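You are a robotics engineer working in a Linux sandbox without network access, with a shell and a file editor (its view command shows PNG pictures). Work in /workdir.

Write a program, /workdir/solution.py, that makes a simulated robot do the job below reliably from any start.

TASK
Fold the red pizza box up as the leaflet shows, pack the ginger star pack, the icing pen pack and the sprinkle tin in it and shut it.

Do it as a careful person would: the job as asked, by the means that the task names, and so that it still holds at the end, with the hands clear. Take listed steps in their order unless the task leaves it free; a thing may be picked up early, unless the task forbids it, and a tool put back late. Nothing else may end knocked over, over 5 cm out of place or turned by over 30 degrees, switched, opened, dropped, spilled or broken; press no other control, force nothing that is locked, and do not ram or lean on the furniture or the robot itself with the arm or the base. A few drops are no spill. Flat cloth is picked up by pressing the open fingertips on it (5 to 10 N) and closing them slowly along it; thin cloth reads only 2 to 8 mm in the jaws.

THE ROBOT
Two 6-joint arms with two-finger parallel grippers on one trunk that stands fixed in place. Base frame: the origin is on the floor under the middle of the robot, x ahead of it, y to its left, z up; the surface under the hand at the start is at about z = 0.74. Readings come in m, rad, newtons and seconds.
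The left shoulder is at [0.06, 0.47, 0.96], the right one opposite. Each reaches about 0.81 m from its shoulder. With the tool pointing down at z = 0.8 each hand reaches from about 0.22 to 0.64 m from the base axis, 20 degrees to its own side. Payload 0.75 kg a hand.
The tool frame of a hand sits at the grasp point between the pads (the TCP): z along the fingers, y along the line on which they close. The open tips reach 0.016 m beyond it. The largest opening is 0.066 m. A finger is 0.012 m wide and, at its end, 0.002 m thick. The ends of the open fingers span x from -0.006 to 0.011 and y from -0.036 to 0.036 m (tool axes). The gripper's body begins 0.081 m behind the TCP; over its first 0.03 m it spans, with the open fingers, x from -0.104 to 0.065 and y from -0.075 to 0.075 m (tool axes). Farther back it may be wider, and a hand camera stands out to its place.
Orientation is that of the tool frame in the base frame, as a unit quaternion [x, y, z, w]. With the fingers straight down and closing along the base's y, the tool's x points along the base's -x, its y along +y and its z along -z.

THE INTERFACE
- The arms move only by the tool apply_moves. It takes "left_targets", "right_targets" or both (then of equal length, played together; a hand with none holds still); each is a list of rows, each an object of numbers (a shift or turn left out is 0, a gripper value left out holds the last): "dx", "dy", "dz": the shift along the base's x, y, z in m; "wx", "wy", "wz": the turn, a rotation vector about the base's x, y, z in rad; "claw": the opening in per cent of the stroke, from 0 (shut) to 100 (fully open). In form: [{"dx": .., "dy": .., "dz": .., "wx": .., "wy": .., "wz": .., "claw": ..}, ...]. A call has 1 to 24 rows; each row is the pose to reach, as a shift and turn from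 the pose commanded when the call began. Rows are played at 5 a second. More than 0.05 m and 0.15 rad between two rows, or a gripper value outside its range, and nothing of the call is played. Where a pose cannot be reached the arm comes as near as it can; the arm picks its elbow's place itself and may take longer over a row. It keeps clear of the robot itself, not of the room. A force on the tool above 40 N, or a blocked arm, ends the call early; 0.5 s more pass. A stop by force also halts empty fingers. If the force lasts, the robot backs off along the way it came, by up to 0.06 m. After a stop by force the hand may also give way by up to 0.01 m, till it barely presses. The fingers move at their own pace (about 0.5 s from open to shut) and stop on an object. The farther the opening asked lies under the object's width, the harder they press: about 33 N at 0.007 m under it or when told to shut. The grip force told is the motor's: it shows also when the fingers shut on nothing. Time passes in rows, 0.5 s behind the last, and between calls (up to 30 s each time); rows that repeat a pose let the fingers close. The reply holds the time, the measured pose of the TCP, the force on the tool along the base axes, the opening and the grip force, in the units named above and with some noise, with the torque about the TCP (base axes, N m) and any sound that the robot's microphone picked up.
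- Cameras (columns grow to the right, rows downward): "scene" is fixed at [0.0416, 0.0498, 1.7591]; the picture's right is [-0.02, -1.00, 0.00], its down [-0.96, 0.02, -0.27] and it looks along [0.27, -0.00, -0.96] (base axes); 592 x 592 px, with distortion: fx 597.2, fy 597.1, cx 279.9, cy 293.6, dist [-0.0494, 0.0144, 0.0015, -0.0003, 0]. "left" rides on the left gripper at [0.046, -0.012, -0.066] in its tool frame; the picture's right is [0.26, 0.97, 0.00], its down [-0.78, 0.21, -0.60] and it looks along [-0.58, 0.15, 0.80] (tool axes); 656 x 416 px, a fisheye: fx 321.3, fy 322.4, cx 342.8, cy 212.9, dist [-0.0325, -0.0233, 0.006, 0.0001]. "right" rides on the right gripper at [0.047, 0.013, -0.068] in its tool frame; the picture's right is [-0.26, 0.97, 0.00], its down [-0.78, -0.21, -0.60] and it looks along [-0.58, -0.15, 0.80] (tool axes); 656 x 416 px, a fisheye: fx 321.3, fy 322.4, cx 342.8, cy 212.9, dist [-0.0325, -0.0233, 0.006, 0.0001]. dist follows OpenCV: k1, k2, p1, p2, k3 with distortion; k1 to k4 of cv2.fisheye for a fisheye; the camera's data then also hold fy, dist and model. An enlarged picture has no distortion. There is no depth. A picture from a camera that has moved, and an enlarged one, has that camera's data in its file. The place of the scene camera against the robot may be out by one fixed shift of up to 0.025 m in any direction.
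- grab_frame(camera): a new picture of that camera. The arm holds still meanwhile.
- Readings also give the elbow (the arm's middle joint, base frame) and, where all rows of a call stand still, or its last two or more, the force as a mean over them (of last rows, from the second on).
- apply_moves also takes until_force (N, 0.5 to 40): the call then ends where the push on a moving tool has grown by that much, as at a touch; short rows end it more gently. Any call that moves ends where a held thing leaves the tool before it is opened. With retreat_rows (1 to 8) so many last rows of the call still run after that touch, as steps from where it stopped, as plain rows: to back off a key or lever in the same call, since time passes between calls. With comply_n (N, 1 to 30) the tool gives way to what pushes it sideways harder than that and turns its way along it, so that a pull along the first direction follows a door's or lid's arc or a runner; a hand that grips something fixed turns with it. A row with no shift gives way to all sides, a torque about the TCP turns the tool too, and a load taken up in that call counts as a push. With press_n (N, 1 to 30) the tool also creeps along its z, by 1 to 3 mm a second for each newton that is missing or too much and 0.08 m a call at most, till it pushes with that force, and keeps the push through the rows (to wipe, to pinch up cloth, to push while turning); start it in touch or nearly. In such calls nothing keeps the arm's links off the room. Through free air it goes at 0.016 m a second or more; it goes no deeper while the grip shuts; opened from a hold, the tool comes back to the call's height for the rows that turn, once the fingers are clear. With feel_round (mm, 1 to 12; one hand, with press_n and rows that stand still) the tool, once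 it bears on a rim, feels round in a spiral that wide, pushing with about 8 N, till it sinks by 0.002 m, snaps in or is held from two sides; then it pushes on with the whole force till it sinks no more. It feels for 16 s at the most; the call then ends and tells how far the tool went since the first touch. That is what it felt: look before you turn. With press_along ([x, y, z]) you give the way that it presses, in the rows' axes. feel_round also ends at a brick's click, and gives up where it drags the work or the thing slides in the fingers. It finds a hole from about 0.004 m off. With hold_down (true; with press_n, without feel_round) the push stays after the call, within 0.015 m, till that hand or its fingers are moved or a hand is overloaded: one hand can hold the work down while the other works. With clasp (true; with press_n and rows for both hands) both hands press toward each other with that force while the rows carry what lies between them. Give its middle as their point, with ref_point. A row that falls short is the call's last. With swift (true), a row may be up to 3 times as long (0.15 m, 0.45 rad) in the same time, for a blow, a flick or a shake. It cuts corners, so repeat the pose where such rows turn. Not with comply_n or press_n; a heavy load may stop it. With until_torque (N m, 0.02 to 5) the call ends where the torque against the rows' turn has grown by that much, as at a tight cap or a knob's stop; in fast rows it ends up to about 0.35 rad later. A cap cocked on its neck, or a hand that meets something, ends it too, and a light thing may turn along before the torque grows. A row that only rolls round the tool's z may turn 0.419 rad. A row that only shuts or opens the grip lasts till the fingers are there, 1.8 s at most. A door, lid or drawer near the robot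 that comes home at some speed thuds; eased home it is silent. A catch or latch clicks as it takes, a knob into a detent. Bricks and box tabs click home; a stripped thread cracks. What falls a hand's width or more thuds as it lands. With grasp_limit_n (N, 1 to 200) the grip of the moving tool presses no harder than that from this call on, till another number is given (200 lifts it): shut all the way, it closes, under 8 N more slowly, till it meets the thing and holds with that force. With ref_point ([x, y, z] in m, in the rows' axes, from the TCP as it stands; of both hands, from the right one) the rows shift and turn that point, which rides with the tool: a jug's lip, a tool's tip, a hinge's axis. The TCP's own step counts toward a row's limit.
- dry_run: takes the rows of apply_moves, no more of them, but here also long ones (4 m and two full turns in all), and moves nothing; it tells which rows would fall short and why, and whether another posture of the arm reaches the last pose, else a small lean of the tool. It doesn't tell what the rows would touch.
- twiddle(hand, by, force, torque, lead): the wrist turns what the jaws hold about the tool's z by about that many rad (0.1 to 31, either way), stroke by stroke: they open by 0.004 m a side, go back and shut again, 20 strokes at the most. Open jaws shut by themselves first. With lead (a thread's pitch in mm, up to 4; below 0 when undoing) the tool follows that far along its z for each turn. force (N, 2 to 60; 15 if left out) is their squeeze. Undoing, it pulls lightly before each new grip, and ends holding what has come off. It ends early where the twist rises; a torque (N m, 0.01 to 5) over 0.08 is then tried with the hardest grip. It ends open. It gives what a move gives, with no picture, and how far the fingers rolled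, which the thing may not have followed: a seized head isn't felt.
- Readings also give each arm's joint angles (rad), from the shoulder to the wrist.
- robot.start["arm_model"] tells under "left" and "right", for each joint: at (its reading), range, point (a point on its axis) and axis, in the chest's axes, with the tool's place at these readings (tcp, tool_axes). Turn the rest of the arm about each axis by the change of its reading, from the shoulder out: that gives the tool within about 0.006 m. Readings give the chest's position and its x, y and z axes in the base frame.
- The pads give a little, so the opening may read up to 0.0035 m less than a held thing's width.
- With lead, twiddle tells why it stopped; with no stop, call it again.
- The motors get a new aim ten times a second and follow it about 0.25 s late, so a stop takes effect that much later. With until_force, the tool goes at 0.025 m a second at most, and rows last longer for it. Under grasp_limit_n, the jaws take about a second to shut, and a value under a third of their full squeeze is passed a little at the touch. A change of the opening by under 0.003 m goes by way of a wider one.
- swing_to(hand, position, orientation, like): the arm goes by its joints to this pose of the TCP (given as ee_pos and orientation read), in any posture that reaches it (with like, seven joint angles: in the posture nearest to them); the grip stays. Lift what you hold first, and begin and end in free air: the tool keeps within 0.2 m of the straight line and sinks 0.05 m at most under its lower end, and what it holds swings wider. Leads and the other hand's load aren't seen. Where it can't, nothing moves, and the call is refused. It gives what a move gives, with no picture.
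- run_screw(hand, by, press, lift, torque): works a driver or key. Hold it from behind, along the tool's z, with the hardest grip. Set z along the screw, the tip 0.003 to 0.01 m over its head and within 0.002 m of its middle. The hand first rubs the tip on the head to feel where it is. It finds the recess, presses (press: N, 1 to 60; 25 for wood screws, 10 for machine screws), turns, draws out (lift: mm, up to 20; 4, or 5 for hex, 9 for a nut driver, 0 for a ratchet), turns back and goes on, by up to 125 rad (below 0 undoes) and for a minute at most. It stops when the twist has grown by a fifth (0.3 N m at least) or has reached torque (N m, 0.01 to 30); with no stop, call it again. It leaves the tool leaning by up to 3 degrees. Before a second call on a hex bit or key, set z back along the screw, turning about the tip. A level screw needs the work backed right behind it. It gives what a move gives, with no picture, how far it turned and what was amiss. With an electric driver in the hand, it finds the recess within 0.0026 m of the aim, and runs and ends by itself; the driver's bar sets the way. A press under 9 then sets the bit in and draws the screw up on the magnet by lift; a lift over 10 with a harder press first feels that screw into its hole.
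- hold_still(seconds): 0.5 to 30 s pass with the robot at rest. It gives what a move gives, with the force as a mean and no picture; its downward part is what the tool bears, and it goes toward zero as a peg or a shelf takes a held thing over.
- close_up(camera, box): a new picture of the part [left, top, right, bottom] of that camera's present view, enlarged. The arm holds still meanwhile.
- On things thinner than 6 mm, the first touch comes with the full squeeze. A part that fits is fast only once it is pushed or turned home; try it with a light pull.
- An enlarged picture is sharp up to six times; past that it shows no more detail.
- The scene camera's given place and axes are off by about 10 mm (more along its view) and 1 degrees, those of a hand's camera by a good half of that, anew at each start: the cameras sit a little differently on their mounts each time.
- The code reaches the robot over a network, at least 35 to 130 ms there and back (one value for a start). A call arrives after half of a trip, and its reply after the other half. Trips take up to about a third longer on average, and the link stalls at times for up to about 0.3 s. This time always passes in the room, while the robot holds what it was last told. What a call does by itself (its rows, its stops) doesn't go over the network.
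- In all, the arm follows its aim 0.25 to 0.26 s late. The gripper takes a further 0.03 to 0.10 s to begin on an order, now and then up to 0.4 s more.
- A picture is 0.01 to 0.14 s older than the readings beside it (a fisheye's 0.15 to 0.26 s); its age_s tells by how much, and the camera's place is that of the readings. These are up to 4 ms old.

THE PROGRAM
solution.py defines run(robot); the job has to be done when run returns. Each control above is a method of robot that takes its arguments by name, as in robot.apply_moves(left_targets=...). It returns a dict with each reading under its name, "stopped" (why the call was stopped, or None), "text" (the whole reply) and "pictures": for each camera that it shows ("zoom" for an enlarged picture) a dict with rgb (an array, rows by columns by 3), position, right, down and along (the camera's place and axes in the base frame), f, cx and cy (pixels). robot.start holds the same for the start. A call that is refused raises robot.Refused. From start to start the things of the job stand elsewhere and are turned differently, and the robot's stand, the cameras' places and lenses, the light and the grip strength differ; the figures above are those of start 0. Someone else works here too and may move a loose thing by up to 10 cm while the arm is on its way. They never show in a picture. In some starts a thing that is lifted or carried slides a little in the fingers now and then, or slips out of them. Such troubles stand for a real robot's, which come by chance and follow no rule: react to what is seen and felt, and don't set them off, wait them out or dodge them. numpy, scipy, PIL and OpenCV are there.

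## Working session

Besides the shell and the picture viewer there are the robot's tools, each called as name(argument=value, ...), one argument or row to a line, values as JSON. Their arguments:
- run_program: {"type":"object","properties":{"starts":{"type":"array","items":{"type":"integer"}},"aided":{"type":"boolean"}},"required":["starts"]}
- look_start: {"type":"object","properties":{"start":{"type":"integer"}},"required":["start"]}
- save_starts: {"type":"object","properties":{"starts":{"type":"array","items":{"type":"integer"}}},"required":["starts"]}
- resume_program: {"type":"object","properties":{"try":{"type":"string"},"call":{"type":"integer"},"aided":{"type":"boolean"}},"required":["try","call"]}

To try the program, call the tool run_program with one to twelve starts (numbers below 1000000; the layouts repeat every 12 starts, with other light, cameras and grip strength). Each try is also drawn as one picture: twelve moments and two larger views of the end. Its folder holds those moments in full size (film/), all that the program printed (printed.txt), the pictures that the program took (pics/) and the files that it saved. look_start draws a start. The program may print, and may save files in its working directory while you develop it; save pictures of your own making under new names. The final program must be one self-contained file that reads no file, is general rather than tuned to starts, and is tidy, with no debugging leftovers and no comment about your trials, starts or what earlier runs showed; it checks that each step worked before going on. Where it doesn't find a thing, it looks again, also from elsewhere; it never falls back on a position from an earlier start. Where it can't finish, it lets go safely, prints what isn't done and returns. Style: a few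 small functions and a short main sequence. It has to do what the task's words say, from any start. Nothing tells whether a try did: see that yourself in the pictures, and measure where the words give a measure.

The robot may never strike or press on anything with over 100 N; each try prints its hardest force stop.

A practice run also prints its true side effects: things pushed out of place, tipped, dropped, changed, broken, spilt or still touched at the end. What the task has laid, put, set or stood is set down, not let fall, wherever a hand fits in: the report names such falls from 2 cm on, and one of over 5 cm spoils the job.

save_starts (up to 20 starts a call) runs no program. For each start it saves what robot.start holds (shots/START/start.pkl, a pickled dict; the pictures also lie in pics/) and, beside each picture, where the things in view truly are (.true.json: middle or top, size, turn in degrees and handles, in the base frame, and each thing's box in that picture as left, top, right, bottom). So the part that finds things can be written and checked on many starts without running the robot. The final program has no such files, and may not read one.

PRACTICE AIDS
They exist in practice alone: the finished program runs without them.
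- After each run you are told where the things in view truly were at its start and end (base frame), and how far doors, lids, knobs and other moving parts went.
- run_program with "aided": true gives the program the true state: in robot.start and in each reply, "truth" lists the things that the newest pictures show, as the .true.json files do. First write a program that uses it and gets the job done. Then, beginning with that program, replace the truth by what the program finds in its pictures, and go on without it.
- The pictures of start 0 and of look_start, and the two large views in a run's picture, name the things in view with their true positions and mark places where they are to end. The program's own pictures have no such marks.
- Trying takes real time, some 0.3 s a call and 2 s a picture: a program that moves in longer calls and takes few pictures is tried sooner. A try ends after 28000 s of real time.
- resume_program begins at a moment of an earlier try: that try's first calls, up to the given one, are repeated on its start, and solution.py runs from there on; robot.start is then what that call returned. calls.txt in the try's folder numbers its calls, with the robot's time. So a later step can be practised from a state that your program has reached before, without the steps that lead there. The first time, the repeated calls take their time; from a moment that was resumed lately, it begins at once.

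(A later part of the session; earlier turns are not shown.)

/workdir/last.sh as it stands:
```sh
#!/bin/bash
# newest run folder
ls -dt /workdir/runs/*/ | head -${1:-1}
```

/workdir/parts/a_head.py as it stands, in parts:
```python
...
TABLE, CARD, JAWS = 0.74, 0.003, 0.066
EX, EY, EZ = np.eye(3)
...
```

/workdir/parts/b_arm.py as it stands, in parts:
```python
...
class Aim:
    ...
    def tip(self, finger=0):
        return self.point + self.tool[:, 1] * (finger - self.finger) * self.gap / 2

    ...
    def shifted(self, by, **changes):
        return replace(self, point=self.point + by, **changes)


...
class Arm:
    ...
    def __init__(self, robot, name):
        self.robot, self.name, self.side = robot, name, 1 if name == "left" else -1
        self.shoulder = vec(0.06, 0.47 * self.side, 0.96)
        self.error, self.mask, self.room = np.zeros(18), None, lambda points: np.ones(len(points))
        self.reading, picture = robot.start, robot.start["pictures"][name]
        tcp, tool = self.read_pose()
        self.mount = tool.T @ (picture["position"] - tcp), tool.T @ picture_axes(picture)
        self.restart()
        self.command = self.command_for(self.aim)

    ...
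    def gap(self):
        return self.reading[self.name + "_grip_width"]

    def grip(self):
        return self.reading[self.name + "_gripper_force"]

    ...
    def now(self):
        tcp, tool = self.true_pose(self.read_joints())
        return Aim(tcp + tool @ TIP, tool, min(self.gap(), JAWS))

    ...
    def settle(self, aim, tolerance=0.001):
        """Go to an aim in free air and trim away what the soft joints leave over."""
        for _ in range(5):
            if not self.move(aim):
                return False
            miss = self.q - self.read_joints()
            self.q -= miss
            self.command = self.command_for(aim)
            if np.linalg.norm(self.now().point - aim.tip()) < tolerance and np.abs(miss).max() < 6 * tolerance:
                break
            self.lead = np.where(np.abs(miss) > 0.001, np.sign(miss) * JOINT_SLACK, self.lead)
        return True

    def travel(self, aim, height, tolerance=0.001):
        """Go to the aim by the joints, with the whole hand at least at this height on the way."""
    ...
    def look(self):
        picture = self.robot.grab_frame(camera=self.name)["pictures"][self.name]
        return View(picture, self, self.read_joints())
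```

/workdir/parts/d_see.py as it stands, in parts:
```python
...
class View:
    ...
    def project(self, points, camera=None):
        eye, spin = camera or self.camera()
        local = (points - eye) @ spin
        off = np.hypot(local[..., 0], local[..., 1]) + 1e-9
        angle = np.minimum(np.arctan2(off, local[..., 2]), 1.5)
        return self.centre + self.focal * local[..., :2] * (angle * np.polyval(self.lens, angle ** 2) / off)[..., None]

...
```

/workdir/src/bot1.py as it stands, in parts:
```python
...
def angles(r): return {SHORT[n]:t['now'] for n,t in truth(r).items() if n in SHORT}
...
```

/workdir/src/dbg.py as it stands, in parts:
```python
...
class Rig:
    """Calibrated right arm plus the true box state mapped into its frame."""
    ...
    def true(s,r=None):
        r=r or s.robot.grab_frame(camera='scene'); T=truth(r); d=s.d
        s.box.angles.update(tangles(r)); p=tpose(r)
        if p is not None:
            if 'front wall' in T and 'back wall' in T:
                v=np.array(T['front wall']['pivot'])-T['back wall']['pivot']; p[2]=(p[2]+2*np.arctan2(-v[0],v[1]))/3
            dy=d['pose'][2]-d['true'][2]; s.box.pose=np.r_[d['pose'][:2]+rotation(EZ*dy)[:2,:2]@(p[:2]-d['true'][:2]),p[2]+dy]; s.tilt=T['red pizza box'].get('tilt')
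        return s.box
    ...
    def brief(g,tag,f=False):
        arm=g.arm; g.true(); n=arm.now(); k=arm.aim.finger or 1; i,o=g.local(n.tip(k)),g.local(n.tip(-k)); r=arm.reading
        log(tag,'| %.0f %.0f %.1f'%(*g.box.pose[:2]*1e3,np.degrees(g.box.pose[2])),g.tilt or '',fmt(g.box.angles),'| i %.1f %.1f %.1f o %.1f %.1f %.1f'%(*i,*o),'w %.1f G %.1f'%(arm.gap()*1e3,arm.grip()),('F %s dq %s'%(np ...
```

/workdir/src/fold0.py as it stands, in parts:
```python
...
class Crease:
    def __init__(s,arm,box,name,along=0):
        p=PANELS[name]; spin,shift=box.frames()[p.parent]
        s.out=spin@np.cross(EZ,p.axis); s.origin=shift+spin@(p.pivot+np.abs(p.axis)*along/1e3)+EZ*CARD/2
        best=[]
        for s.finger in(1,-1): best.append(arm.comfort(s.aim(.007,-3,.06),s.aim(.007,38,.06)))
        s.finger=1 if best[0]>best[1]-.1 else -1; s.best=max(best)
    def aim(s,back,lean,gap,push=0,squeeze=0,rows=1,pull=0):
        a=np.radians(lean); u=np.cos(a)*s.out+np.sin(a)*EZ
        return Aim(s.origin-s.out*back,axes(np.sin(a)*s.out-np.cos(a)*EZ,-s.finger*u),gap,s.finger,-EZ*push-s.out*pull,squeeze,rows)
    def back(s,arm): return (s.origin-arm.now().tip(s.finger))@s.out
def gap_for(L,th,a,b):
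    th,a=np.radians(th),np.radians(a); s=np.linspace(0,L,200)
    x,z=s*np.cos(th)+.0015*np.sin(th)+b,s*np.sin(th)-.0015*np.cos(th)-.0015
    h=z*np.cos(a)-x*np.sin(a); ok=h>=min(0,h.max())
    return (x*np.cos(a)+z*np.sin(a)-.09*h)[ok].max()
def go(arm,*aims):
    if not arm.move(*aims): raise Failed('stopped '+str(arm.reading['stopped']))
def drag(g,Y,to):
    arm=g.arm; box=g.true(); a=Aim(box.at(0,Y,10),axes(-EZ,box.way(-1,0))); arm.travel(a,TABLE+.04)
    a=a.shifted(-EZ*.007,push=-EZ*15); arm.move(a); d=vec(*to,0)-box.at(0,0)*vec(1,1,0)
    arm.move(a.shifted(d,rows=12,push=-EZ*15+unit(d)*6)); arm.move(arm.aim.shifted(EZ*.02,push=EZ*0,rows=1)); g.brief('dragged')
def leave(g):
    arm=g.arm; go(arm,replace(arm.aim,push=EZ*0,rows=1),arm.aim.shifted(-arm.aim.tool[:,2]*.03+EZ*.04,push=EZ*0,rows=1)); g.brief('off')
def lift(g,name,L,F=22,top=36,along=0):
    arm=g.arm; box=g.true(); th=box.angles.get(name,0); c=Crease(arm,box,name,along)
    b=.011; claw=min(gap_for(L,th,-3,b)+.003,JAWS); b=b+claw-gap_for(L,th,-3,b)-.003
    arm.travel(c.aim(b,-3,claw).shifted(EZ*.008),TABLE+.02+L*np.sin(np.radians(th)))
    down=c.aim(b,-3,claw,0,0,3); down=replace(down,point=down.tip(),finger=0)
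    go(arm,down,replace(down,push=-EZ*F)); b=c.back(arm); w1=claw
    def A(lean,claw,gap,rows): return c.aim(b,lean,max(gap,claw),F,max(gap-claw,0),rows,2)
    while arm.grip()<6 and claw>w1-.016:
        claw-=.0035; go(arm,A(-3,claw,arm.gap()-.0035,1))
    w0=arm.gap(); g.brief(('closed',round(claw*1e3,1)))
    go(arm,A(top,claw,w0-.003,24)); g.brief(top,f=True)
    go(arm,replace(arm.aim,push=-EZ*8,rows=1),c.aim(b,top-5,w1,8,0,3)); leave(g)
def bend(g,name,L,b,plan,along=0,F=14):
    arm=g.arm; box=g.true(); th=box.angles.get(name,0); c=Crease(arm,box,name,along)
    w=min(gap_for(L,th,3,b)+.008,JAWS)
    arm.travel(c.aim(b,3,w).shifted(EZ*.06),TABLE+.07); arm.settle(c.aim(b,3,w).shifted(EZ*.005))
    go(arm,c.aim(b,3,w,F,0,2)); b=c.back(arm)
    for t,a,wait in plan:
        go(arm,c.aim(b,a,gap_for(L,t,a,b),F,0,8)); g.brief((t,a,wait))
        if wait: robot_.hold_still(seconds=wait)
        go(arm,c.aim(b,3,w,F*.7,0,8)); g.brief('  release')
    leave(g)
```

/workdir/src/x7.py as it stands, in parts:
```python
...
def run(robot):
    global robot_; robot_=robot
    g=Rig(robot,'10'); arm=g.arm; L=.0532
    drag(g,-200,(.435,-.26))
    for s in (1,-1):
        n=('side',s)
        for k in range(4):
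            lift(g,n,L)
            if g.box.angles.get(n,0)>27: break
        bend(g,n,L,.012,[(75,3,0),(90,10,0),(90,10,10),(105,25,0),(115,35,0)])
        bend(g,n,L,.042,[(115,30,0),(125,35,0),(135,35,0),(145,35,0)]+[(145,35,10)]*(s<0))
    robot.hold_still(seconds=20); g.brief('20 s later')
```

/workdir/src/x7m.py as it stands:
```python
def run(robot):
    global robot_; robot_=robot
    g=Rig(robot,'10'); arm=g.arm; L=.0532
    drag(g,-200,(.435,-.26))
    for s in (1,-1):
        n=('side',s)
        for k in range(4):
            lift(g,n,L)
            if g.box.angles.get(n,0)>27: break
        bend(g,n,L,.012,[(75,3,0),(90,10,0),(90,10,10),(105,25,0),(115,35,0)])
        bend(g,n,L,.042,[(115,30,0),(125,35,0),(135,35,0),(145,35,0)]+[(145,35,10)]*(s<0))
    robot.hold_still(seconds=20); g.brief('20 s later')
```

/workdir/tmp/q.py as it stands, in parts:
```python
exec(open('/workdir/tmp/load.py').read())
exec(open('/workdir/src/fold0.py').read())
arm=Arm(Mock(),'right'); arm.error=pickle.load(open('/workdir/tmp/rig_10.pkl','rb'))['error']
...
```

```bash
cd /workdir && cat $(./last.sh)/log.txt | cut -c1-180
```

```text
dragged | 437 -213 3.9   | i -33.0 -251.3 23.2 o 33.0 -249.2 23.3 w 66.0 G 0.0   
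('closed', 59.0) | 437 -214 3.9   | i 72.7 0.7 2.6 o 134.3 0.5 0.3 w 61.7 G 7.0   
36 | 433 -214 3.5  side+=6 | i 73.5 -0.1 3.6 o 119.5 -2.1 36.2 w 56.4 G 0.1 F [ 3.  1. 19.] dq [-3. -6.  9. 24.  0. 16.]  
off | 434 -213 3.5  side+=6 | i 57.8 0.4 67.2 o 114.0 0.8 100.9 w 65.5 G 0.0   
('closed', 55.5) | 435 -213 2.9  side+=6 | i 73.7 -0.1 2.5 o 133.8 0.0 0.3 w 60.1 G 12.0   
36 | 433 -213 2.7  side+=50 | i 73.9 -0.5 3.8 o 119.7 -1.5 36.9 w 56.5 G 3.1 F [ 4.  0. 20.] dq [-3. -3.  1. 11.  3. 15.]  
off | 431 -212 2.7  side+=21 | i 59.0 0.1 65.3 o 115.3 0.7 99.0 w 65.7 G 0.0   
('closed', np.float64(51.0)) | 433 -213 2.7  side+=22 | i 73.1 1.6 2.7 o 128.2 1.6 0.8 w 55.1 G 9.2   
36 | 431 -211 1.9  side+=66 | i 73.4 1.0 3.8 o 114.3 -0.3 33.2 w 50.4 G 0.1 F [ 6.  3. 18.] dq [-1. -1. -2. 19. -0. 16.]  
off | 430 -211 1.9  side+=31 | i 58.0 -0.9 62.6 o 111.2 0.1 94.1 w 61.8 G 0.1   
(75, 3, 0) | 419 -213 1.5  side+=53 | i 87.3 -0.1 10.0 o 114.8 -0.1 12.1 w 27.6 G 9.2   
  release | 416 -213 1.9  side+=31 | i 80.4 -0.4 2.9 o 146.3 0.0 5.7 w 66.0 G 0.1   
(90, 10, 0) | 417 -213 1.7  side+=56 | i 91.4 1.3 16.9 o 115.1 1.1 21.8 w 24.2 G 22.2   
  release | 411 -214 2.1 6 front=1 back=2 side+=15 | i 86.2 1.0 3.3 o 152.1 1.1 6.2 w 66.2 G 0.6   
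(90, 10, 10) | 406 -214 1.5  front=1 side+=31 | i 102.8 1.2 14.9 o 128.4 0.8 20.4 w 26.2 G 21.1   
  release | 394 -215 0.9 11 front=2 back=3 side+=11 lid=1 wing+=2 | i 101.5 1.4 2.7 o 167.4 2.9 5.1 w 66.1 G 1.3   
(105, 25, 0) | 402 -210 -1.3 10 front=1 back=2 side+=10 lid=1 wing+=2 | i 101.4 1.2 3.5 o 115.1 1.6 9.8 w 15.1 G 0.2   
  release | 396 -213 0.7 10 front=2 back=2 side+=10 lid=1 wing+=2 | i 101.1 1.0 2.7 o 166.9 2.6 5.8 w 65.9 G 1.8   
(115, 35, 0) | 401 -211 -1.1 9 front=1 back=2 side+=9 lid=1 wing+=2 | i 101.8 1.8 4.4 o 113.2 2.0 12.3 w 13.9 G 0.2   
  release | 397 -214 0.5 8 front=1 back=2 side+=8 lid=1 wing+=2 | i 100.9 2.2 2.8 o 166.7 4.3 6.2 w 65.9 G 1.0   
off | 397 -214 0.3  side+=19 lid=1 wing+=1 | i 102.8 3.8 72.0 o 168.3 5.7 75.4 w 65.6 G 0.1   
(115, 30, 0) | 399 -214 -0.1  side+=19 wing+=1 | i 40.1 0.8 3.7 o 72.2 0.2 21.8 w 36.9 G 0.1   
  release | 397 -214 -0.1  side+=8 wing+=1 | i 39.7 0.5 2.7 o 105.6 1.3 6.5 w 66.1 G 0.9   
(125, 35, 0) | 400 -214 -0.3  side+=19 wing+=1 | i 39.4 0.8 3.7 o 70.3 0.3 25.4 w 37.7 G 0.1   
  release | 398 -215 -0.3  side+=8 wing+=1 | i 39.1 1.6 2.8 o 105.0 2.8 6.5 w 66.2 G 0.1   
(135, 35, 0) | 401 -215 -0.3  side+=19 wing+=1 | i 39.7 1.5 3.9 o 62.8 0.9 20.0 w 28.2 G 0.0   
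  release | 398 -216 -0.3  side+=7 wing+=1 | i 38.7 2.1 2.7 o 104.2 3.4 5.8 w 65.6 G 1.4   
(145, 35, 0) | 401 -216 -0.5  side+=19 wing+=1 | i 40.6 2.3 3.5 o 60.2 2.0 17.1 w 23.9 G 0.0   
  release | 398 -217 -0.3  side+=8 wing+=1 | i 39.6 2.7 2.6 o 105.5 4.0 6.4 w 66.2 G 0.2   
off | 398 -217 -0.3  side+=19 wing+=1 | i 36.7 2.6 70.0 o 102.6 3.1 73.1 w 66.2 G 0.1   
('closed', 55.5) | 397 -217 -0.3  side+=19 wing+=1 | i -72.5 -1.5 2.3 o -133.6 -1.2 0.0 w 61.2 G 14.0   
36 | 398 -216 -0.3  side-=45 side+=19 wing+=1 | i -73.2 -2.1 3.4 o -120.2 -2.3 37.3 w 57.9 G 5.3 F [-12.  -5.  29.] dq [  8.  -1.  -1. -16.   4.   9.]  
off | 399 -216 -0.3  side-=18 side+=19 wing+=1 | i -56.8 -0.0 67.8 o -113.3 -0.1 102.1 w 66.2 G 0.2   
('closed', np.float64(52.3)) | 398 -216 -0.1  side-=18 side+=19 wing+=1 | i -71.4 -0.6 2.4 o -129.2 -0.4 0.3 w 57.9 G 14.5   
36 | 398 -216 -0.1  side-=26 side+=19 wing+=1 | i -71.9 -0.2 3.5 o -111.1 -1.0 31.6 w 48.2 G 0.1 F [-8. -3. 24.] dq [  4.   5.  -7. -15.   1. -12.]  
off | 399 -216 -0.1  side-=26 side+=19 wing+=1 | i -54.6 1.2 69.9 o -108.7 1.4 102.5 w 63.2 G 0.1   
('closed', np.float64(52.3)) | 399 -216 -0.3  side-=24 side+=19 wing+=1 | i -72.6 -1.0 2.2 o -127.5 -1.6 -0.1 w 54.9 G 6.9   
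36 | 399 -215 -0.1  side-=68 side+=19 wing+=1 | i -72.5 -1.6 3.4 o -112.8 -2.3 31.9 w 49.4 G 0.1 F [-9. -4. 27.] dq [  8.  -2.   0. -18.  -4.  -3.]  
off | 400 -215 -0.3  side-=32 side+=19 wing+=1 | i -55.4 -1.6 69.7 o -106.2 -2.0 100.2 w 59.2 G 0.2   
(75, 3, 0) | 403 -215 0.1  side-=63 side+=19 wing+=1 | i -80.7 0.4 2.3 o -105.5 0.3 4.0 w 24.8 G 0.1   
  release | 410 -216 -0.1  side-=33 side+=19 wing+=1 | i -80.2 0.6 2.7 o -145.3 1.4 6.0 w 65.2 G 0.7   
```

```bash
cd /workdir && python3 - <<'E'
s=open('src/fold0.py').read()
s=s.replace("while arm.grip()<6 and claw>w1-.016:","while arm.grip()<4 and claw>w1-.016:")
s=s.replace("    w0=arm.gap(); g.brief(('closed',round(claw*1e3,1)))\n    go(arm,A(top,claw,w0-.003,24))",
"""    if arm.grip()<10: claw-=(12-arm.grip())/3400; go(arm,A(-3,claw,arm.gap(),3))
    w0=arm.gap(); g.brief(('closed',round(claw*1e3,1)))
    go(arm,A(top,claw,w0-.003,24))""")
s=s.replace("top=36","top=42").replace("s.aim(.007,38,.06)","s.aim(.007,42,.06)")
s=s.replace("    for t,a,wait in plan:\n","    for t,a,wait in plan:\n        if th<50: go(arm,c.aim(b,-2,w,F),c.aim(b,-2,gap_for(L,70,-2,b),F,0,8))\n")
s=s.replace("g.brief('  release')","g.brief('  release'); th=g.box.angles[name]")
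open('src/fold0.py','w').write(s)
s=open('src/x7m.py').read()
s=s.replace("for s in (1,-1)","for s in (-1,1)").replace(">27",">37").replace("range(4)","range(5)").replace("drag(g,-200,(.435,-.26))","drag(g,-200,(.42,-.26)); drag(g,-100,(.42,-.25))").replace("(75,3,0),","")
open('src/x7m.py','w').write(s)
E
cat src/fold0.py src/x7m.py > src/x7.py; ./mk.sh src/x7.py
```

```text
(no output)
```

run_program(
  starts=[10],
  aided=true,
)

```text
start 10: the program crashed; ended at 359 s after 259 calls; force stops 0; side effects: kit box left side is still touched; picture: runs/031_start10/film.png
truly, at the start (base frame, m): red pizza box middle [0.398, -0.049, 0.741], turned -174.0 degrees; ginger star pack middle [0.539, 0.25, 0.753], turned 175.0 degrees; red pizza box inside top [0.398, -0.05, 0.743], turned -174.0 degrees; icing pen pack middle [0.408, 0.267, 0.75], turned -91.0 degrees; sprinkle tin middle [0.32, 0.227, 0.753], turned 15.0 degrees; red pizza box right side middle [0.291, -0.06, 0.741], turned to -0.0 degrees (shut 90.0, open 0.0); red pizza box front wall middle [0.387, 0.064, 0.741], turned to -0.0 degrees (shut 90.0, open 0.0); red pizza box right front ear middle [0.279, 0.052, 0.741], turned to -0.0 degrees (shut 90.0, open 0.0); red pizza box back wall middle [0.41, -0.161, 0.741], turned to -0.0 degrees (shut 90.0, open 0.0); red pizza box right back ear middle [0.302, -0.172, 0.741], turned to 0.0 degrees (shut 90.0, open 0.0); red pizza box wall top middle [0.384, 0.094, 0.741], turned to -0.0 degrees (shut 90.0, open 0.0); red pizza box left side middle [0.506, -0.038, 0.741], turned to -0.0 degrees (shut 90.0, open 0.0); red pizza box inner wall middle [0.381, 0.123, 0.741], turned to -0.0 degrees (shut 90.0, open 0.0); red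 pizza box left front ear middle [0.494, 0.074, 0.741], turned to -0.0 degrees (shut 90.0, open 0.0); red pizza box left back ear middle [0.517, -0.15, 0.741], turned to 0.0 degrees (shut 90.0, open 0.0); red pizza box lid middle [0.421, -0.269, 0.741], turned to 0.0 degrees (shut 90.0, open 0.0)
truly, at the end (base frame, m): red pizza box middle [0.457, -0.242, 0.742], turned -177.0 degrees; ginger star pack middle [0.539, 0.25, 0.753], turned 175.0 degrees; red pizza box inside top [0.458, -0.244, 0.744], turned -177.0 degrees; icing pen pack middle [0.408, 0.267, 0.75], turned -91.0 degrees; sprinkle tin middle [0.32, 0.227, 0.753], turned 15.0 degrees; red pizza box left side middle [0.542, -0.238, 0.77], turned to 81.5 degrees (shut 90.0, open 0.0); red pizza box left front ear middle [0.537, -0.125, 0.77], turned to 0.3 degrees (shut 90.0, open 0.0); red pizza box left back ear middle [0.548, -0.35, 0.77], turned to 0.3 degrees (shut 90.0, open 0.0); red pizza box front wall middle [0.452, -0.129, 0.743], turned to 0.1 degrees (shut 90.0, open 0.0); red pizza box back wall middle [0.463, -0.355, 0.742], turned to 0.0 degrees (shut 90.0, open 0.0); red pizza box wall top middle [0.45, -0.099, 0.743], turned to -0.1 degrees (shut 90.0, open 0.0); red pizza box inner wall middle [0.449, -0.069, 0.743], turned to -0.1 degrees (shut 90.0, open 0.0); red pizza box right side middle [0.352, -0.247, 0.753], turned to 26.2 degrees (shut 90.0, open 0.0); red pizza box right front ear middle [0.347, -0.135, 0.753], turned to 0.0 degrees (shut 90.0, open 0.0); red pizza box right back ear middle [0.358, -0.359, 0.753], turned to 0.3 degrees (shut 90.0, open 0.0); red pizza box left lid wing middle [0.566, -0.461, 0.744], turned to 0.3 degrees (shut 90.0, open 0.0)
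truly, parts that move: red pizza box right side turns from 90 (shut) to 0 (open) degrees: -0 at the start, -0 to 107.7 on the way, 26.2 at the end; red pizza box front wall turns from 90 (shut) to 0 (open) degrees: -0 at the start, -0 to 0.9 on the way, 0.1 at the end; red pizza box right front ear turns from 90 (shut) to 0 (open) degrees: -0 at the start, -0 to 0.3 on the way, 0 at the end; red pizza box back wall turns from 90 (shut) to 0 (open) degrees: -0 at the start, -0.1 to 1.4 on the way, 0 at the end; red pizza box right back ear turns from 90 (shut) to 0 (open) degrees: 0 at the start, 0 to 0.6 on the way, 0.3 at the end; red pizza box wall top turns from 90 (shut) to 0 (open) degrees: -0 at the start, -0.2 to -0 on the way, -0.1 at the end; red pizza box left side turns from 90 (shut) to 0 (open) degrees: -0 at the start, -0 to 84 on the way, 81.5 at the end; red pizza box inner wall turns from 90 (shut) to 0 (open) degrees: -0 at the start, -0.1 to -0 on the way, -0.1 at the end
Traceback (most recent call last):
  File "solution.py", line 662, in run
    bend(g,n,L,.012,[(90,10,0),(90,10,10),(105,25,0),(115,35,0)])
    ~~~~^^^^^^^^^^^^^^^^^^^^^^^^^^^^^^^^^^^^^^^^^^^^^^^^^^^^^^^^^
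  File "solution.py", line 649, in bend
    go(arm,c.aim(b,a,gap_for(L,t,a,b),F,0,8)); g.brief((t,a,wait))
    ~~^^^^^^^^^^^^^^^^^^^^^^^^^^^^^^^^^^^^^^^
  File "solution.py", line 622, in go
    if not arm.move(*aims): raise Failed('stopped '+str(arm.reading['stopped']))
                            ^^^^^^^^^^^^^^^^^^^^^^^^^^^^^^^^^^^^^^^^^^^^^^^^^^^^
<run_path>.Failed: stopped stopped in row 8 (right hand): the held thing left the tool; the commanded pose is now the measured one
```

```bash
cd /workdir && cat $(./last.sh)/log.txt | cut -c1-150
```

```text
dragged | 430 -216 3.5   | i -35.7 -248.3 22.4 o 30.0 -246.0 22.7 w 65.8 G 0.1   
dragged | 417 -252 2.7   | i -31.3 -101.9 21.4 o 34.7 -101.1 20.8 w 66.1 G 0.1   
('closed', 54.6) | 416 -252 2.7   | i -74.0 0.9 1.9 o -133.5 1.0 -0.7 w 59.6 G 9.5   
42 | 417 -251 2.9  side-=50 | i -74.4 0.6 3.5 o -116.2 0.3 40.6 w 55.9 G 3.5 F [-13.  -3.  28.] dq [ 15.  -8.  12. -12.  -9.   4.]  
off | 420 -251 3.1  side-=22 | i -55.1 -0.1 67.8 o -108.1 0.2 107.0 w 66.0 G 0.0   
('closed', np.float64(49.9)) | 420 -251 2.9  side-=22 | i -73.6 0.7 2.3 o -127.8 0.5 -0.2 w 54.3 G 9.5   
42 | 421 -251 3.5  side-=75 | i -74.3 1.1 3.7 o -109.8 0.7 35.0 w 47.3 G 0.1 F [-11.  -4.  31.] dq [ 10.  -4.   5. -13.  -8.  -4.]  
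off | 422 -251 3.1  side-=36 | i -55.7 0.4 66.3 o -104.8 0.2 103.2 w 61.4 G 0.1   
('closed', np.float64(33.3)) | 423 -251 2.9  side-=57 | i -70.4 0.2 2.2 o -105.3 0.1 0.4 w 34.9 G 2.8   
42 | 423 -251 2.9  side-=103 | i -70.0 0.4 3.4 o -92.4 -0.1 23.2 w 29.9 G 0.0 F [-12.  -2.  28.] dq [  9.   1.  -4. -15.  -2.  -3.]  
off | 428 -250 2.7  side-=51 | i -54.9 -2.9 65.1 o -97.8 -3.2 97.4 w 53.7 G 0.0   
(90, 10, 0) | 427 -250 2.7  side-=90 | i -71.9 -1.7 2.5 o -87.8 -1.8 5.5 w 16.2 G 0.0   
  release | 432 -249 2.7  side-=51 | i -72.6 -2.1 2.9 o -125.5 -2.0 5.3 w 53.0 G 0.5   
(90, 10, 10) | 428 -249 2.9  side-=87 | i -73.5 -1.7 2.6 o -90.3 -1.7 5.6 w 17.1 G 0.1   
  release | 433 -249 2.9  side-=51 | i -73.4 -2.0 2.8 o -127.2 -1.7 5.2 w 53.9 G 0.4   
(105, 25, 0) | 428 -248 3.5  side-=102 | i -75.1 -1.7 3.2 o -88.1 -1.6 9.4 w 14.4 G 0.2   
  release | 434 -249 3.1  side-=53 | i -74.7 -1.2 2.9 o -128.1 -0.7 5.5 w 53.5 G 0.2   
(115, 35, 0) | 430 -248 3.7  side-=108 | i -78.1 -1.2 3.6 o -90.2 -1.1 12.4 w 15.0 G 0.0   
  release | 436 -248 2.9  side-=57 | i -77.4 -1.7 2.9 o -131.1 -1.5 5.7 w 53.7 G 0.4   
off | 436 -248 3.2  side-=57 | i -75.8 -2.1 71.7 o -128.9 -1.7 74.3 w 53.2 G 0.2   
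(115, 30, 0) | 430 -246 3.9  side-=30 | i -36.0 -1.6 3.4 o -67.6 -1.4 21.5 w 36.4 G 0.1   
  release | 430 -246 3.9  side-=10 | i -35.4 -1.8 2.6 o -101.2 -1.0 6.2 w 66.0 G 0.0   
(125, 35, 0) | 432 -245 3.9  side-=18 | i -46.2 -2.2 3.6 o -70.8 -2.3 21.5 w 30.4 G 0.1   
  release | 440 -246 3.7  side-=7 | i -45.6 -1.1 2.9 o -111.5 -0.4 6.5 w 66.1 G 0.1   
(135, 35, 0) | 442 -245 3.9  side-=17 | i -55.9 -1.1 3.4 o -79.1 -1.2 20.6 w 28.8 G 0.1   
  release | 450 -244 3.5  side-=5 | i -55.3 -1.2 2.7 o -121.1 -0.9 6.3 w 65.9 G 0.1   
(145, 35, 0) | 454 -243 3.7  side-=16 | i -69.8 -1.7 3.5 o -86.9 -1.8 16.0 w 21.2 G 0.0   
  release | 464 -243 3.5  side-=16 | i -68.9 -0.5 2.8 o -134.8 -0.4 6.1 w 66.0 G 0.0   
(145, 35, 10) | 477 -240 3.7  side-=58 front=1 | i -82.1 -1.2 4.0 o -118.9 -1.6 30.7 w 45.5 G 22.4   
  release | 479 -241 3.9  side-=27 | i -81.7 -1.6 2.8 o -147.7 -1.0 5.9 w 66.0 G 1.2   
off | 478 -241 4.5  side-=27 | i -81.9 -5.8 71.3 o -147.3 -4.2 74.6 w 65.5 G 0.1   
('closed', 53.9) | 477 -242 3.9  side-=27 | i 79.7 2.5 2.4 o 134.4 2.9 -0.4 w 54.8 G 2.3   
42 | 473 -243 3.7  side-=27 | i 79.8 2.8 4.2 o 118.1 1.7 37.6 w 50.9 G 0.0 F [ 6.  3. 15.] dq [ -5.  -4.  -3.  67.  -9. -38.]  
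off | 473 -242 3.7  side-=27 | i 62.2 -0.1 65.5 o 115.1 0.8 104.8 w 65.9 G 0.2   
('closed', 55.5) | 475 -242 3.7  side-=27 | i 74.7 1.3 2.6 o 134.5 0.9 0.5 w 59.8 G 11.6   
42 | 474 -241 3.1  side-=27 side+=11 | i 74.6 1.0 3.9 o 113.4 -0.7 38.6 w 52.1 G 0.1 F [ 3.  1. 19.] dq [-0.  1. -1.  6. -1. 34.]  
off | 474 -241 3.5  side-=27 side+=11 | i 55.2 -0.7 61.7 o 108.0 -0.9 101.4 w 66.0 G 0.1   
('closed', np.float64(56.5)) | 474 -241 3.5  side-=27 side+=10 | i 74.9 -1.6 2.1 o 134.3 -1.4 -0.6 w 59.4 G 7.2   
42 | 474 -241 2.9  side-=27 side+=16 | i 74.5 -0.2 3.8 o 114.1 -1.8 39.5 w 53.3 G 0.1 F [ 2. -0. 23.] dq [-5.  3. -5.  7.  0. 27.]  
off | 473 -241 3.5  side-=27 side+=16 | i 53.7 -3.6 57.0 o 106.4 -3.2 95.9 w 65.5 G 0.0   
('closed', np.float64(52.1)) | 473 -242 2.9  side-=27 side+=16 | i 74.0 2.8 2.4 o 131.0 3.2 -0.2 w 57.1 G 9.0   
42 | 468 -242 1.9  side-=27 side+=59 | i 77.7 3.5 4.2 o 116.3 2.6 38.1 w 51.4 G 0.1 F [ 7.  1. 11.] dq [ -5.  -5.   3.  29. -14.   5.]  
off | 467 -242 2.7  side-=27 side+=28 | i 61.6 2.4 69.1 o 112.6 3.2 107.1 w 63.7 G 0.1   
('closed', np.float64(49.0)) | 466 -242 2.7  side-=27 side+=28 | i 73.2 -1.1 2.4 o 125.9 -1.4 -0.3 w 52.7 G 7.7   
42 | 465 -242 2.5  side-=27 side+=76 | i 72.9 -0.9 4.1 o 108.8 -2.9 35.7 w 47.9 G 0.0 F [ 5.  1. 16.] dq [-6. -5.  1. 35. -8.  6.]  
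off | 464 -242 2.7  side-=27 side+=37 | i 56.6 -0.3 66.9 o 102.4 -0.3 101.7 w 57.6 G 0.1   
(90, 10, 0) | 460 -244 2.2  side-=26 side+=84 | i 75.0 1.6 3.2 o 92.6 1.7 6.2 w 17.9 G 0.1   
  release | 455 -244 2.7  side-=26 side+=41 | i 74.7 0.7 2.9 o 138.2 0.7 5.1 w 63.5 G 2.0   
(90, 10, 10) | 455 -244 1.9  side-=26 side+=78 | i 80.5 1.4 3.1 o 98.3 1.5 6.3 w 18.1 G 0.0   
  release | 450 -245 2.7  side-=26 side+=42 | i 79.6 1.1 2.6 o 143.5 1.2 5.0 w 64.0 G 2.1   
```

```bash
cd /workdir
cat src/fold0.py - > src/x8.py <<'E'
def run(robot):
    g=Rig(robot,'10'); arm=g.arm; L=.0532; F=22
    drag(g,-200,(.42,-.26))
    c=Crease(arm,g.true(),('side',1)); claw=JAWS; b=claw-L-.003
    arm.travel(c.aim(b,-3,claw).shifted(EZ*.008),TABLE+.02)
    down=c.aim(b,-3,claw,0,0,3); down=replace(down,point=down.tip(),finger=0)
    go(arm,down,replace(down,push=-EZ*F)); b=c.back(arm)
    def A(lean,claw,gap,rows): return c.aim(b,lean,max(gap,claw),F,max(gap-claw,0),rows,2)
    while arm.grip()<4: claw-=.0035; go(arm,A(-3,claw,arm.gap()-.0035,1))
    if arm.grip()<10: claw-=(12-arm.grip())/3400; go(arm,A(-3,claw,arm.gap(),3))
    w0=arm.gap(); v=arm.look(); px=v.project(arm.now().tip(-c.finger)); ims=[]
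    for a in (-3,8,14,18,21,24,27,30,33,36):
        go(arm,A(a,claw,w0-.003*(a+3)/45,3+4*(a==8))); g.brief(a,f=True)
        if a in(-3,14,21,24,27,30):
            im=robot.close_up(camera='right',box=[int(px[0]-50),int(px[1]-40),int(px[0]+50),int(px[1]+40)])['pictures']['zoom']['rgb']
            ims.append(cv2.resize(im,(400,320),interpolation=cv2.INTER_AREA))
    cv2.imwrite('z.png',np.vstack([np.hstack(ims[:3]),np.hstack(ims[3:])])[...,::-1])
    leave(g)
E
./mk.sh src/x8.py
```

```text
(no output)
```

run_program(
  starts=[10],
  aided=true,
)

```text
start 10: the program ran to its end; ended at 46 s after 53 calls; force stops 0; side effects: none; picture: runs/032_start10/film.png
truly, at the start (base frame, m): red pizza box middle [0.398, -0.049, 0.741], turned -174.0 degrees; ginger star pack middle [0.539, 0.25, 0.753], turned 175.0 degrees; red pizza box inside top [0.398, -0.05, 0.743], turned -174.0 degrees; icing pen pack middle [0.408, 0.267, 0.75], turned -91.0 degrees; sprinkle tin middle [0.32, 0.227, 0.753], turned 15.0 degrees; red pizza box right side middle [0.291, -0.06, 0.741], turned to -0.0 degrees (shut 90.0, open 0.0); red pizza box front wall middle [0.387, 0.064, 0.741], turned to -0.0 degrees (shut 90.0, open 0.0); red pizza box right front ear middle [0.279, 0.052, 0.741], turned to -0.0 degrees (shut 90.0, open 0.0); red pizza box back wall middle [0.41, -0.161, 0.741], turned to -0.0 degrees (shut 90.0, open 0.0); red pizza box right back ear middle [0.302, -0.172, 0.741], turned to 0.0 degrees (shut 90.0, open 0.0); red pizza box wall top middle [0.384, 0.094, 0.741], turned to -0.0 degrees (shut 90.0, open 0.0); red pizza box left side middle [0.506, -0.038, 0.741], turned to -0.0 degrees (shut 90.0, open 0.0); red pizza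 box inner wall middle [0.381, 0.123, 0.741], turned to -0.0 degrees (shut 90.0, open 0.0); red pizza box left front ear middle [0.494, 0.074, 0.741], turned to -0.0 degrees (shut 90.0, open 0.0); red pizza box left back ear middle [0.517, -0.15, 0.741], turned to 0.0 degrees (shut 90.0, open 0.0); red pizza box lid middle [0.421, -0.269, 0.741], turned to 0.0 degrees (shut 90.0, open 0.0)
truly, at the end (base frame, m): red pizza box middle [0.425, -0.218, 0.741], turned -176.0 degrees; ginger star pack middle [0.539, 0.25, 0.753], turned 175.0 degrees; red pizza box inside top [0.425, -0.22, 0.743], turned -176.0 degrees; icing pen pack middle [0.408, 0.267, 0.75], turned -91.0 degrees; sprinkle tin middle [0.32, 0.227, 0.753], turned 15.0 degrees; red pizza box left side middle [0.533, -0.212, 0.745], turned to 6.7 degrees (shut 90.0, open 0.0); red pizza box left front ear middle [0.526, -0.099, 0.745], turned to 0.0 degrees (shut 90.0, open 0.0); red pizza box left back ear middle [0.539, -0.324, 0.745], turned to 0.2 degrees (shut 90.0, open 0.0); red pizza box front wall middle [0.418, -0.105, 0.742], turned to 0.0 degrees (shut 90.0, open 0.0); red pizza box back wall middle [0.432, -0.331, 0.742], turned to 0.0 degrees (shut 90.0, open 0.0); red pizza box wall top middle [0.416, -0.075, 0.742], turned to 0.0 degrees (shut 90.0, open 0.0); red pizza box inner wall middle [0.414, -0.046, 0.742], turned to 0.0 degrees (shut 90.0, open 0.0); red pizza box right side middle [0.317, -0.225, 0.742], turned to 0.2 degrees (shut 90.0, open 0.0); red pizza box right front ear middle [0.31, -0.113, 0.742], turned to 0.0 degrees (shut 90.0, open 0.0); red pizza box right back ear middle [0.324, -0.337, 0.742], turned to 0.2 degrees (shut 90.0, open 0.0); red pizza box left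 lid wing middle [0.536, -0.437, 0.742], turned to 0.4 degrees (shut 90.0, open 0.0)
truly, parts that move: red pizza box right side turns from 90 (shut) to 0 (open) degrees: -0 at the start, -0 to 0.2 on the way, 0.2 at the end; red pizza box front wall turns from 90 (shut) to 0 (open) degrees: -0 at the start, -0 to 0.1 on the way, 0 at the end; red pizza box right front ear turns from 90 (shut) to 0 (open) degrees: -0 at the start, -0 to -0 on the way, 0 at the end; red pizza box back wall turns from 90 (shut) to 0 (open) degrees: -0 at the start, -0.1 to 0.1 on the way, 0 at the end; red pizza box right back ear turns from 90 (shut) to 0 (open) degrees: 0 at the start, 0 to 0.2 on the way, 0.2 at the end; red pizza box wall top turns from 90 (shut) to 0 (open) degrees: -0 at the start, -0 to 0.1 on the way, 0 at the end; red pizza box left side turns from 90 (shut) to 0 (open) degrees: -0 at the start, -0 to 25.2 on the way, 6.7 at the end; red pizza box inner wall turns from 90 (shut) to 0 (open) degrees: -0 at the start, -0 to -0 on the way, 0 at the end
```

```bash
cd /workdir && cat $(./last.sh)/log.txt | cut -c1-150; cp $(./last.sh)/z.png tmp/z.png
```

```text
dragged | 426 -217 4.3   | i -38.4 -246.3 22.7 o 27.6 -244.7 22.3 w 66.2 G 0.1   
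-3 | 424 -217 3.9   | i 76.3 -0.2 2.5 o 134.2 0.2 -0.1 w 57.9 G 6.4 F [11.  5. 16.] dq [ -3.   0.   0.  -0. -10.  -2.]  
8 | 421 -218 3.7  side+=12 | i 76.1 -0.2 2.9 o 133.2 -0.2 10.7 w 57.6 G 6.0 F [10.  4. 13.] dq [-4. -3.  6.  5. -2.  2.]  
14 | 419 -218 3.5  side+=18 | i 76.8 -0.3 3.0 o 132.3 -0.2 16.3 w 57.1 G 4.8 F [ 9.  4. 13.] dq [ -7.  -5.   8.  20.   0. -10.]  
18 | 419 -218 3.5  side+=22 | i 75.9 -0.7 3.0 o 130.5 -0.7 20.0 w 57.2 G 3.8 F [ 9.  2. 12.] dq [ -8.  -6.  10.  25.   1. -14.]  
21 | 418 -218 3.1  side+=25 | i 76.8 -0.2 3.3 o 130.1 -0.1 23.0 w 56.8 G 3.2 F [ 8.  3. 14.] dq [-6. -6.  9. 24.  4. -9.]  
24 | 418 -218 3.1  side+=7 | i 76.8 -0.3 3.3 o 126.2 -0.5 24.2 w 53.6 G 0.1 F [ 8.  3. 14.] dq [-5. -6. 10. 27.  6. -6.]  
27 | 418 -218 2.9  side+=7 | i 76.4 0.0 3.4 o 124.5 -0.0 27.1 w 53.6 G 0.0 F [ 7.  2. 14.] dq [-2. -8. 13. 19.  5.  4.]  
30 | 418 -218 2.9  side+=7 | i 76.8 0.1 3.4 o 123.3 0.1 29.4 w 53.2 G 0.0 F [ 7.  2. 15.] dq [ -4.  -8.  12.  31.  -1. -11.]  
33 | 418 -218 2.9  side+=7 | i 76.7 0.1 3.6 o 121.8 -0.2 32.0 w 53.3 G 0.1 F [ 6.  2. 14.] dq [-4. -9. 13. 29. -3. -4.]  
36 | 418 -218 2.9  side+=7 | i 76.6 0.1 4.0 o 119.9 -0.2 34.6 w 53.0 G 0.1 F [ 5.  1. 14.] dq [ -5. -11.  15.  31.  -9.  -6.]  
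off | 418 -218 3.5  side+=7 | i 62.4 1.0 68.9 o 107.3 1.8 101.4 w 55.4 G 0.0   
```

View /workdir/tmp/z.png

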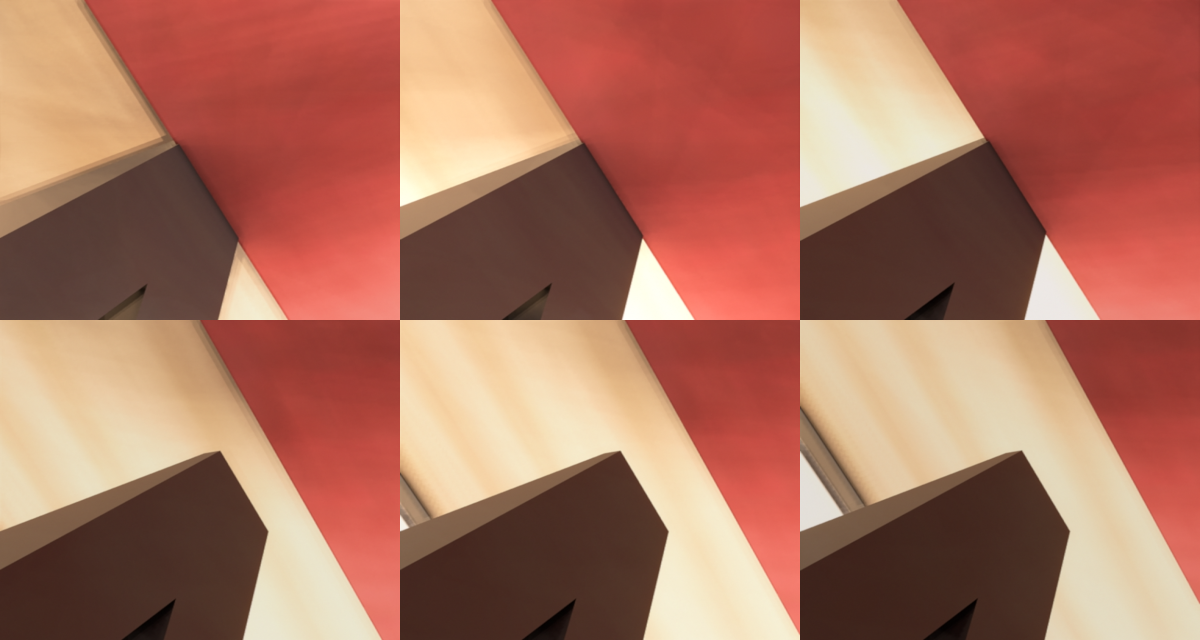

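```bash
cd /workdir && python3 - <<'E'
s=open('src/fold0.py').read()
old=s[s.index("    while arm.grip()<4 and claw>w1-.016:"):s.index("    go(arm,replace(arm.aim,push=-EZ*8,rows=1),c.aim(b,top-5")]
new='''    while arm.grip()<4 and claw>w1-.016:
        claw-=.0035; go(arm,A(-3,claw,arm.gap()-.0035,1))
    b=c.back(arm); go(arm,A(-3,claw,arm.gap(),1))
    if arm.grip()<10: claw-=(12-arm.grip())/3400; go(arm,A(-3,claw,arm.gap(),3))
    w0=arm.gap(); b=c.back(arm); g.brief(('closed',round(claw*1e3,1),round(c.best,1)),f=True)
    for a in (10,20,30,top):
        go(arm,A(a,claw,w0-.003*(a+3)/45,8)); g.brief(a,f=True)
'''
s=s.replace(old,new).replace("b=.011; claw=min","b=.011-.003*(name=='inner'); claw=min")
open('src/fold0.py','w').write(s)
E
cat src/fold0.py - > src/x8.py <<'E'
def run(robot):
    g=Rig(robot,'10'); arm=g.arm
    drag(g,-200,(.42,-.26))
    for n,L,al in((('side',1),.0532,0),(('wing',1),.044,-236),(('wing',-1),.044,-236),('flap',.0443,0),('top',.0568,0)):
        try: lift(g,n,L,along=al)
        except Failed as e: g.brief(str(e)); leave(g)
        g.box.angles={k:v for k,v in g.box.angles.items() if k==n}
E
./mk.sh src/x8.py
```

```text
(no output)
```

run_program(
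  starts=[10],
  aided=true,
)

```text
start 10: the program ran to its end; ended at 144 s after 120 calls; force stops 0; side effects: none; picture: runs/033_start10/film.png
truly, at the start (base frame, m): red pizza box middle [0.398, -0.049, 0.741], turned -174.0 degrees; ginger star pack middle [0.539, 0.25, 0.753], turned 175.0 degrees; red pizza box inside top [0.398, -0.05, 0.743], turned -174.0 degrees; icing pen pack middle [0.408, 0.267, 0.75], turned -91.0 degrees; sprinkle tin middle [0.32, 0.227, 0.753], turned 15.0 degrees; red pizza box right side middle [0.291, -0.06, 0.741], turned to -0.0 degrees (shut 90.0, open 0.0); red pizza box front wall middle [0.387, 0.064, 0.741], turned to -0.0 degrees (shut 90.0, open 0.0); red pizza box right front ear middle [0.279, 0.052, 0.741], turned to -0.0 degrees (shut 90.0, open 0.0); red pizza box back wall middle [0.41, -0.161, 0.741], turned to -0.0 degrees (shut 90.0, open 0.0); red pizza box right back ear middle [0.302, -0.172, 0.741], turned to 0.0 degrees (shut 90.0, open 0.0); red pizza box wall top middle [0.384, 0.094, 0.741], turned to -0.0 degrees (shut 90.0, open 0.0); red pizza box left side middle [0.506, -0.038, 0.741], turned to -0.0 degrees (shut 90.0, open 0.0); red pizza box inner wall middle [0.381, 0.123, 0.741], turned to -0.0 degrees (shut 90.0, open 0.0); red pizza box left front ear middle [0.494, 0.074, 0.741], turned to -0.0 degrees (shut 90.0, open 0.0); red pizza box left back ear middle [0.517, -0.15, 0.741], turned to 0.0 degrees (shut 90.0, open 0.0); red pizza box lid middle [0.421, -0.269, 0.741], turned to 0.0 degrees (shut 90.0, open 0.0)
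truly, at the end (base frame, m): red pizza box middle [0.431, -0.218, 0.742], turned -177.0 degrees; ginger star pack middle [0.539, 0.25, 0.753], turned 175.0 degrees; red pizza box inside top [0.431, -0.22, 0.743], turned -177.0 degrees; icing pen pack middle [0.408, 0.267, 0.75], turned -91.0 degrees; sprinkle tin middle [0.32, 0.227, 0.753], turned 15.0 degrees; red pizza box wall top middle [0.422, -0.075, 0.742], turned to 1.3 degrees (shut 90.0, open 0.0); red pizza box front wall middle [0.424, -0.105, 0.742], turned to -0.0 degrees (shut 90.0, open 0.0); red pizza box inner wall middle [0.42, -0.046, 0.742], turned to 0.4 degrees (shut 90.0, open 0.0); red pizza box left front ear middle [0.532, -0.099, 0.742], turned to 0.1 degrees (shut 90.0, open 0.0); red pizza box right front ear middle [0.316, -0.112, 0.742], turned to 0.0 degrees (shut 90.0, open 0.0); red pizza box left side middle [0.539, -0.211, 0.742], turned to 0.1 degrees (shut 90.0, open 0.0); red pizza box right side middle [0.323, -0.225, 0.742], turned to 0.1 degrees (shut 90.0, open 0.0); red pizza box back wall middle [0.437, -0.331, 0.741], turned to 0.0 degrees (shut 90.0, open 0.0); red pizza box left back ear middle [0.545, -0.324, 0.742], turned to 0.2 degrees (shut 90.0, open 0.0); red pizza box right back ear middle [0.33, -0.337, 0.742], turned to 0.1 degrees (shut 90.0, open 0.0); leaflet middle [0.729, -0.029, 0.873], turned -93.0 degrees
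truly, parts that move: red pizza box right side turns from 90 (shut) to 0 (open) degrees: -0 at the start, -0 to 0.1 on the way, 0.1 at the end; red pizza box front wall turns from 90 (shut) to 0 (open) degrees: -0 at the start, -0.2 to 0.1 on the way, -0 at the end; red pizza box right front ear turns from 90 (shut) to 0 (open) degrees: -0 at the start, -0 to -0 on the way, 0 at the end; red pizza box back wall turns from 90 (shut) to 0 (open) degrees: -0 at the start, -0.1 to 0.2 on the way, 0 at the end; red pizza box right back ear turns from 90 (shut) to 0 (open) degrees: 0 at the start, 0 to 0.1 on the way, 0.1 at the end; red pizza box wall top turns from 90 (shut) to 0 (open) degrees: -0 at the start, -0 to 6.9 on the way, 1.3 at the end; red pizza box left side turns from 90 (shut) to 0 (open) degrees: -0 at the start, -0 to 14.2 on the way, 0.1 at the end; red pizza box inner wall turns from 90 (shut) to 0 (open) degrees: -0 at the start, -0.1 to 6.1 on the way, 0.4 at the end
```

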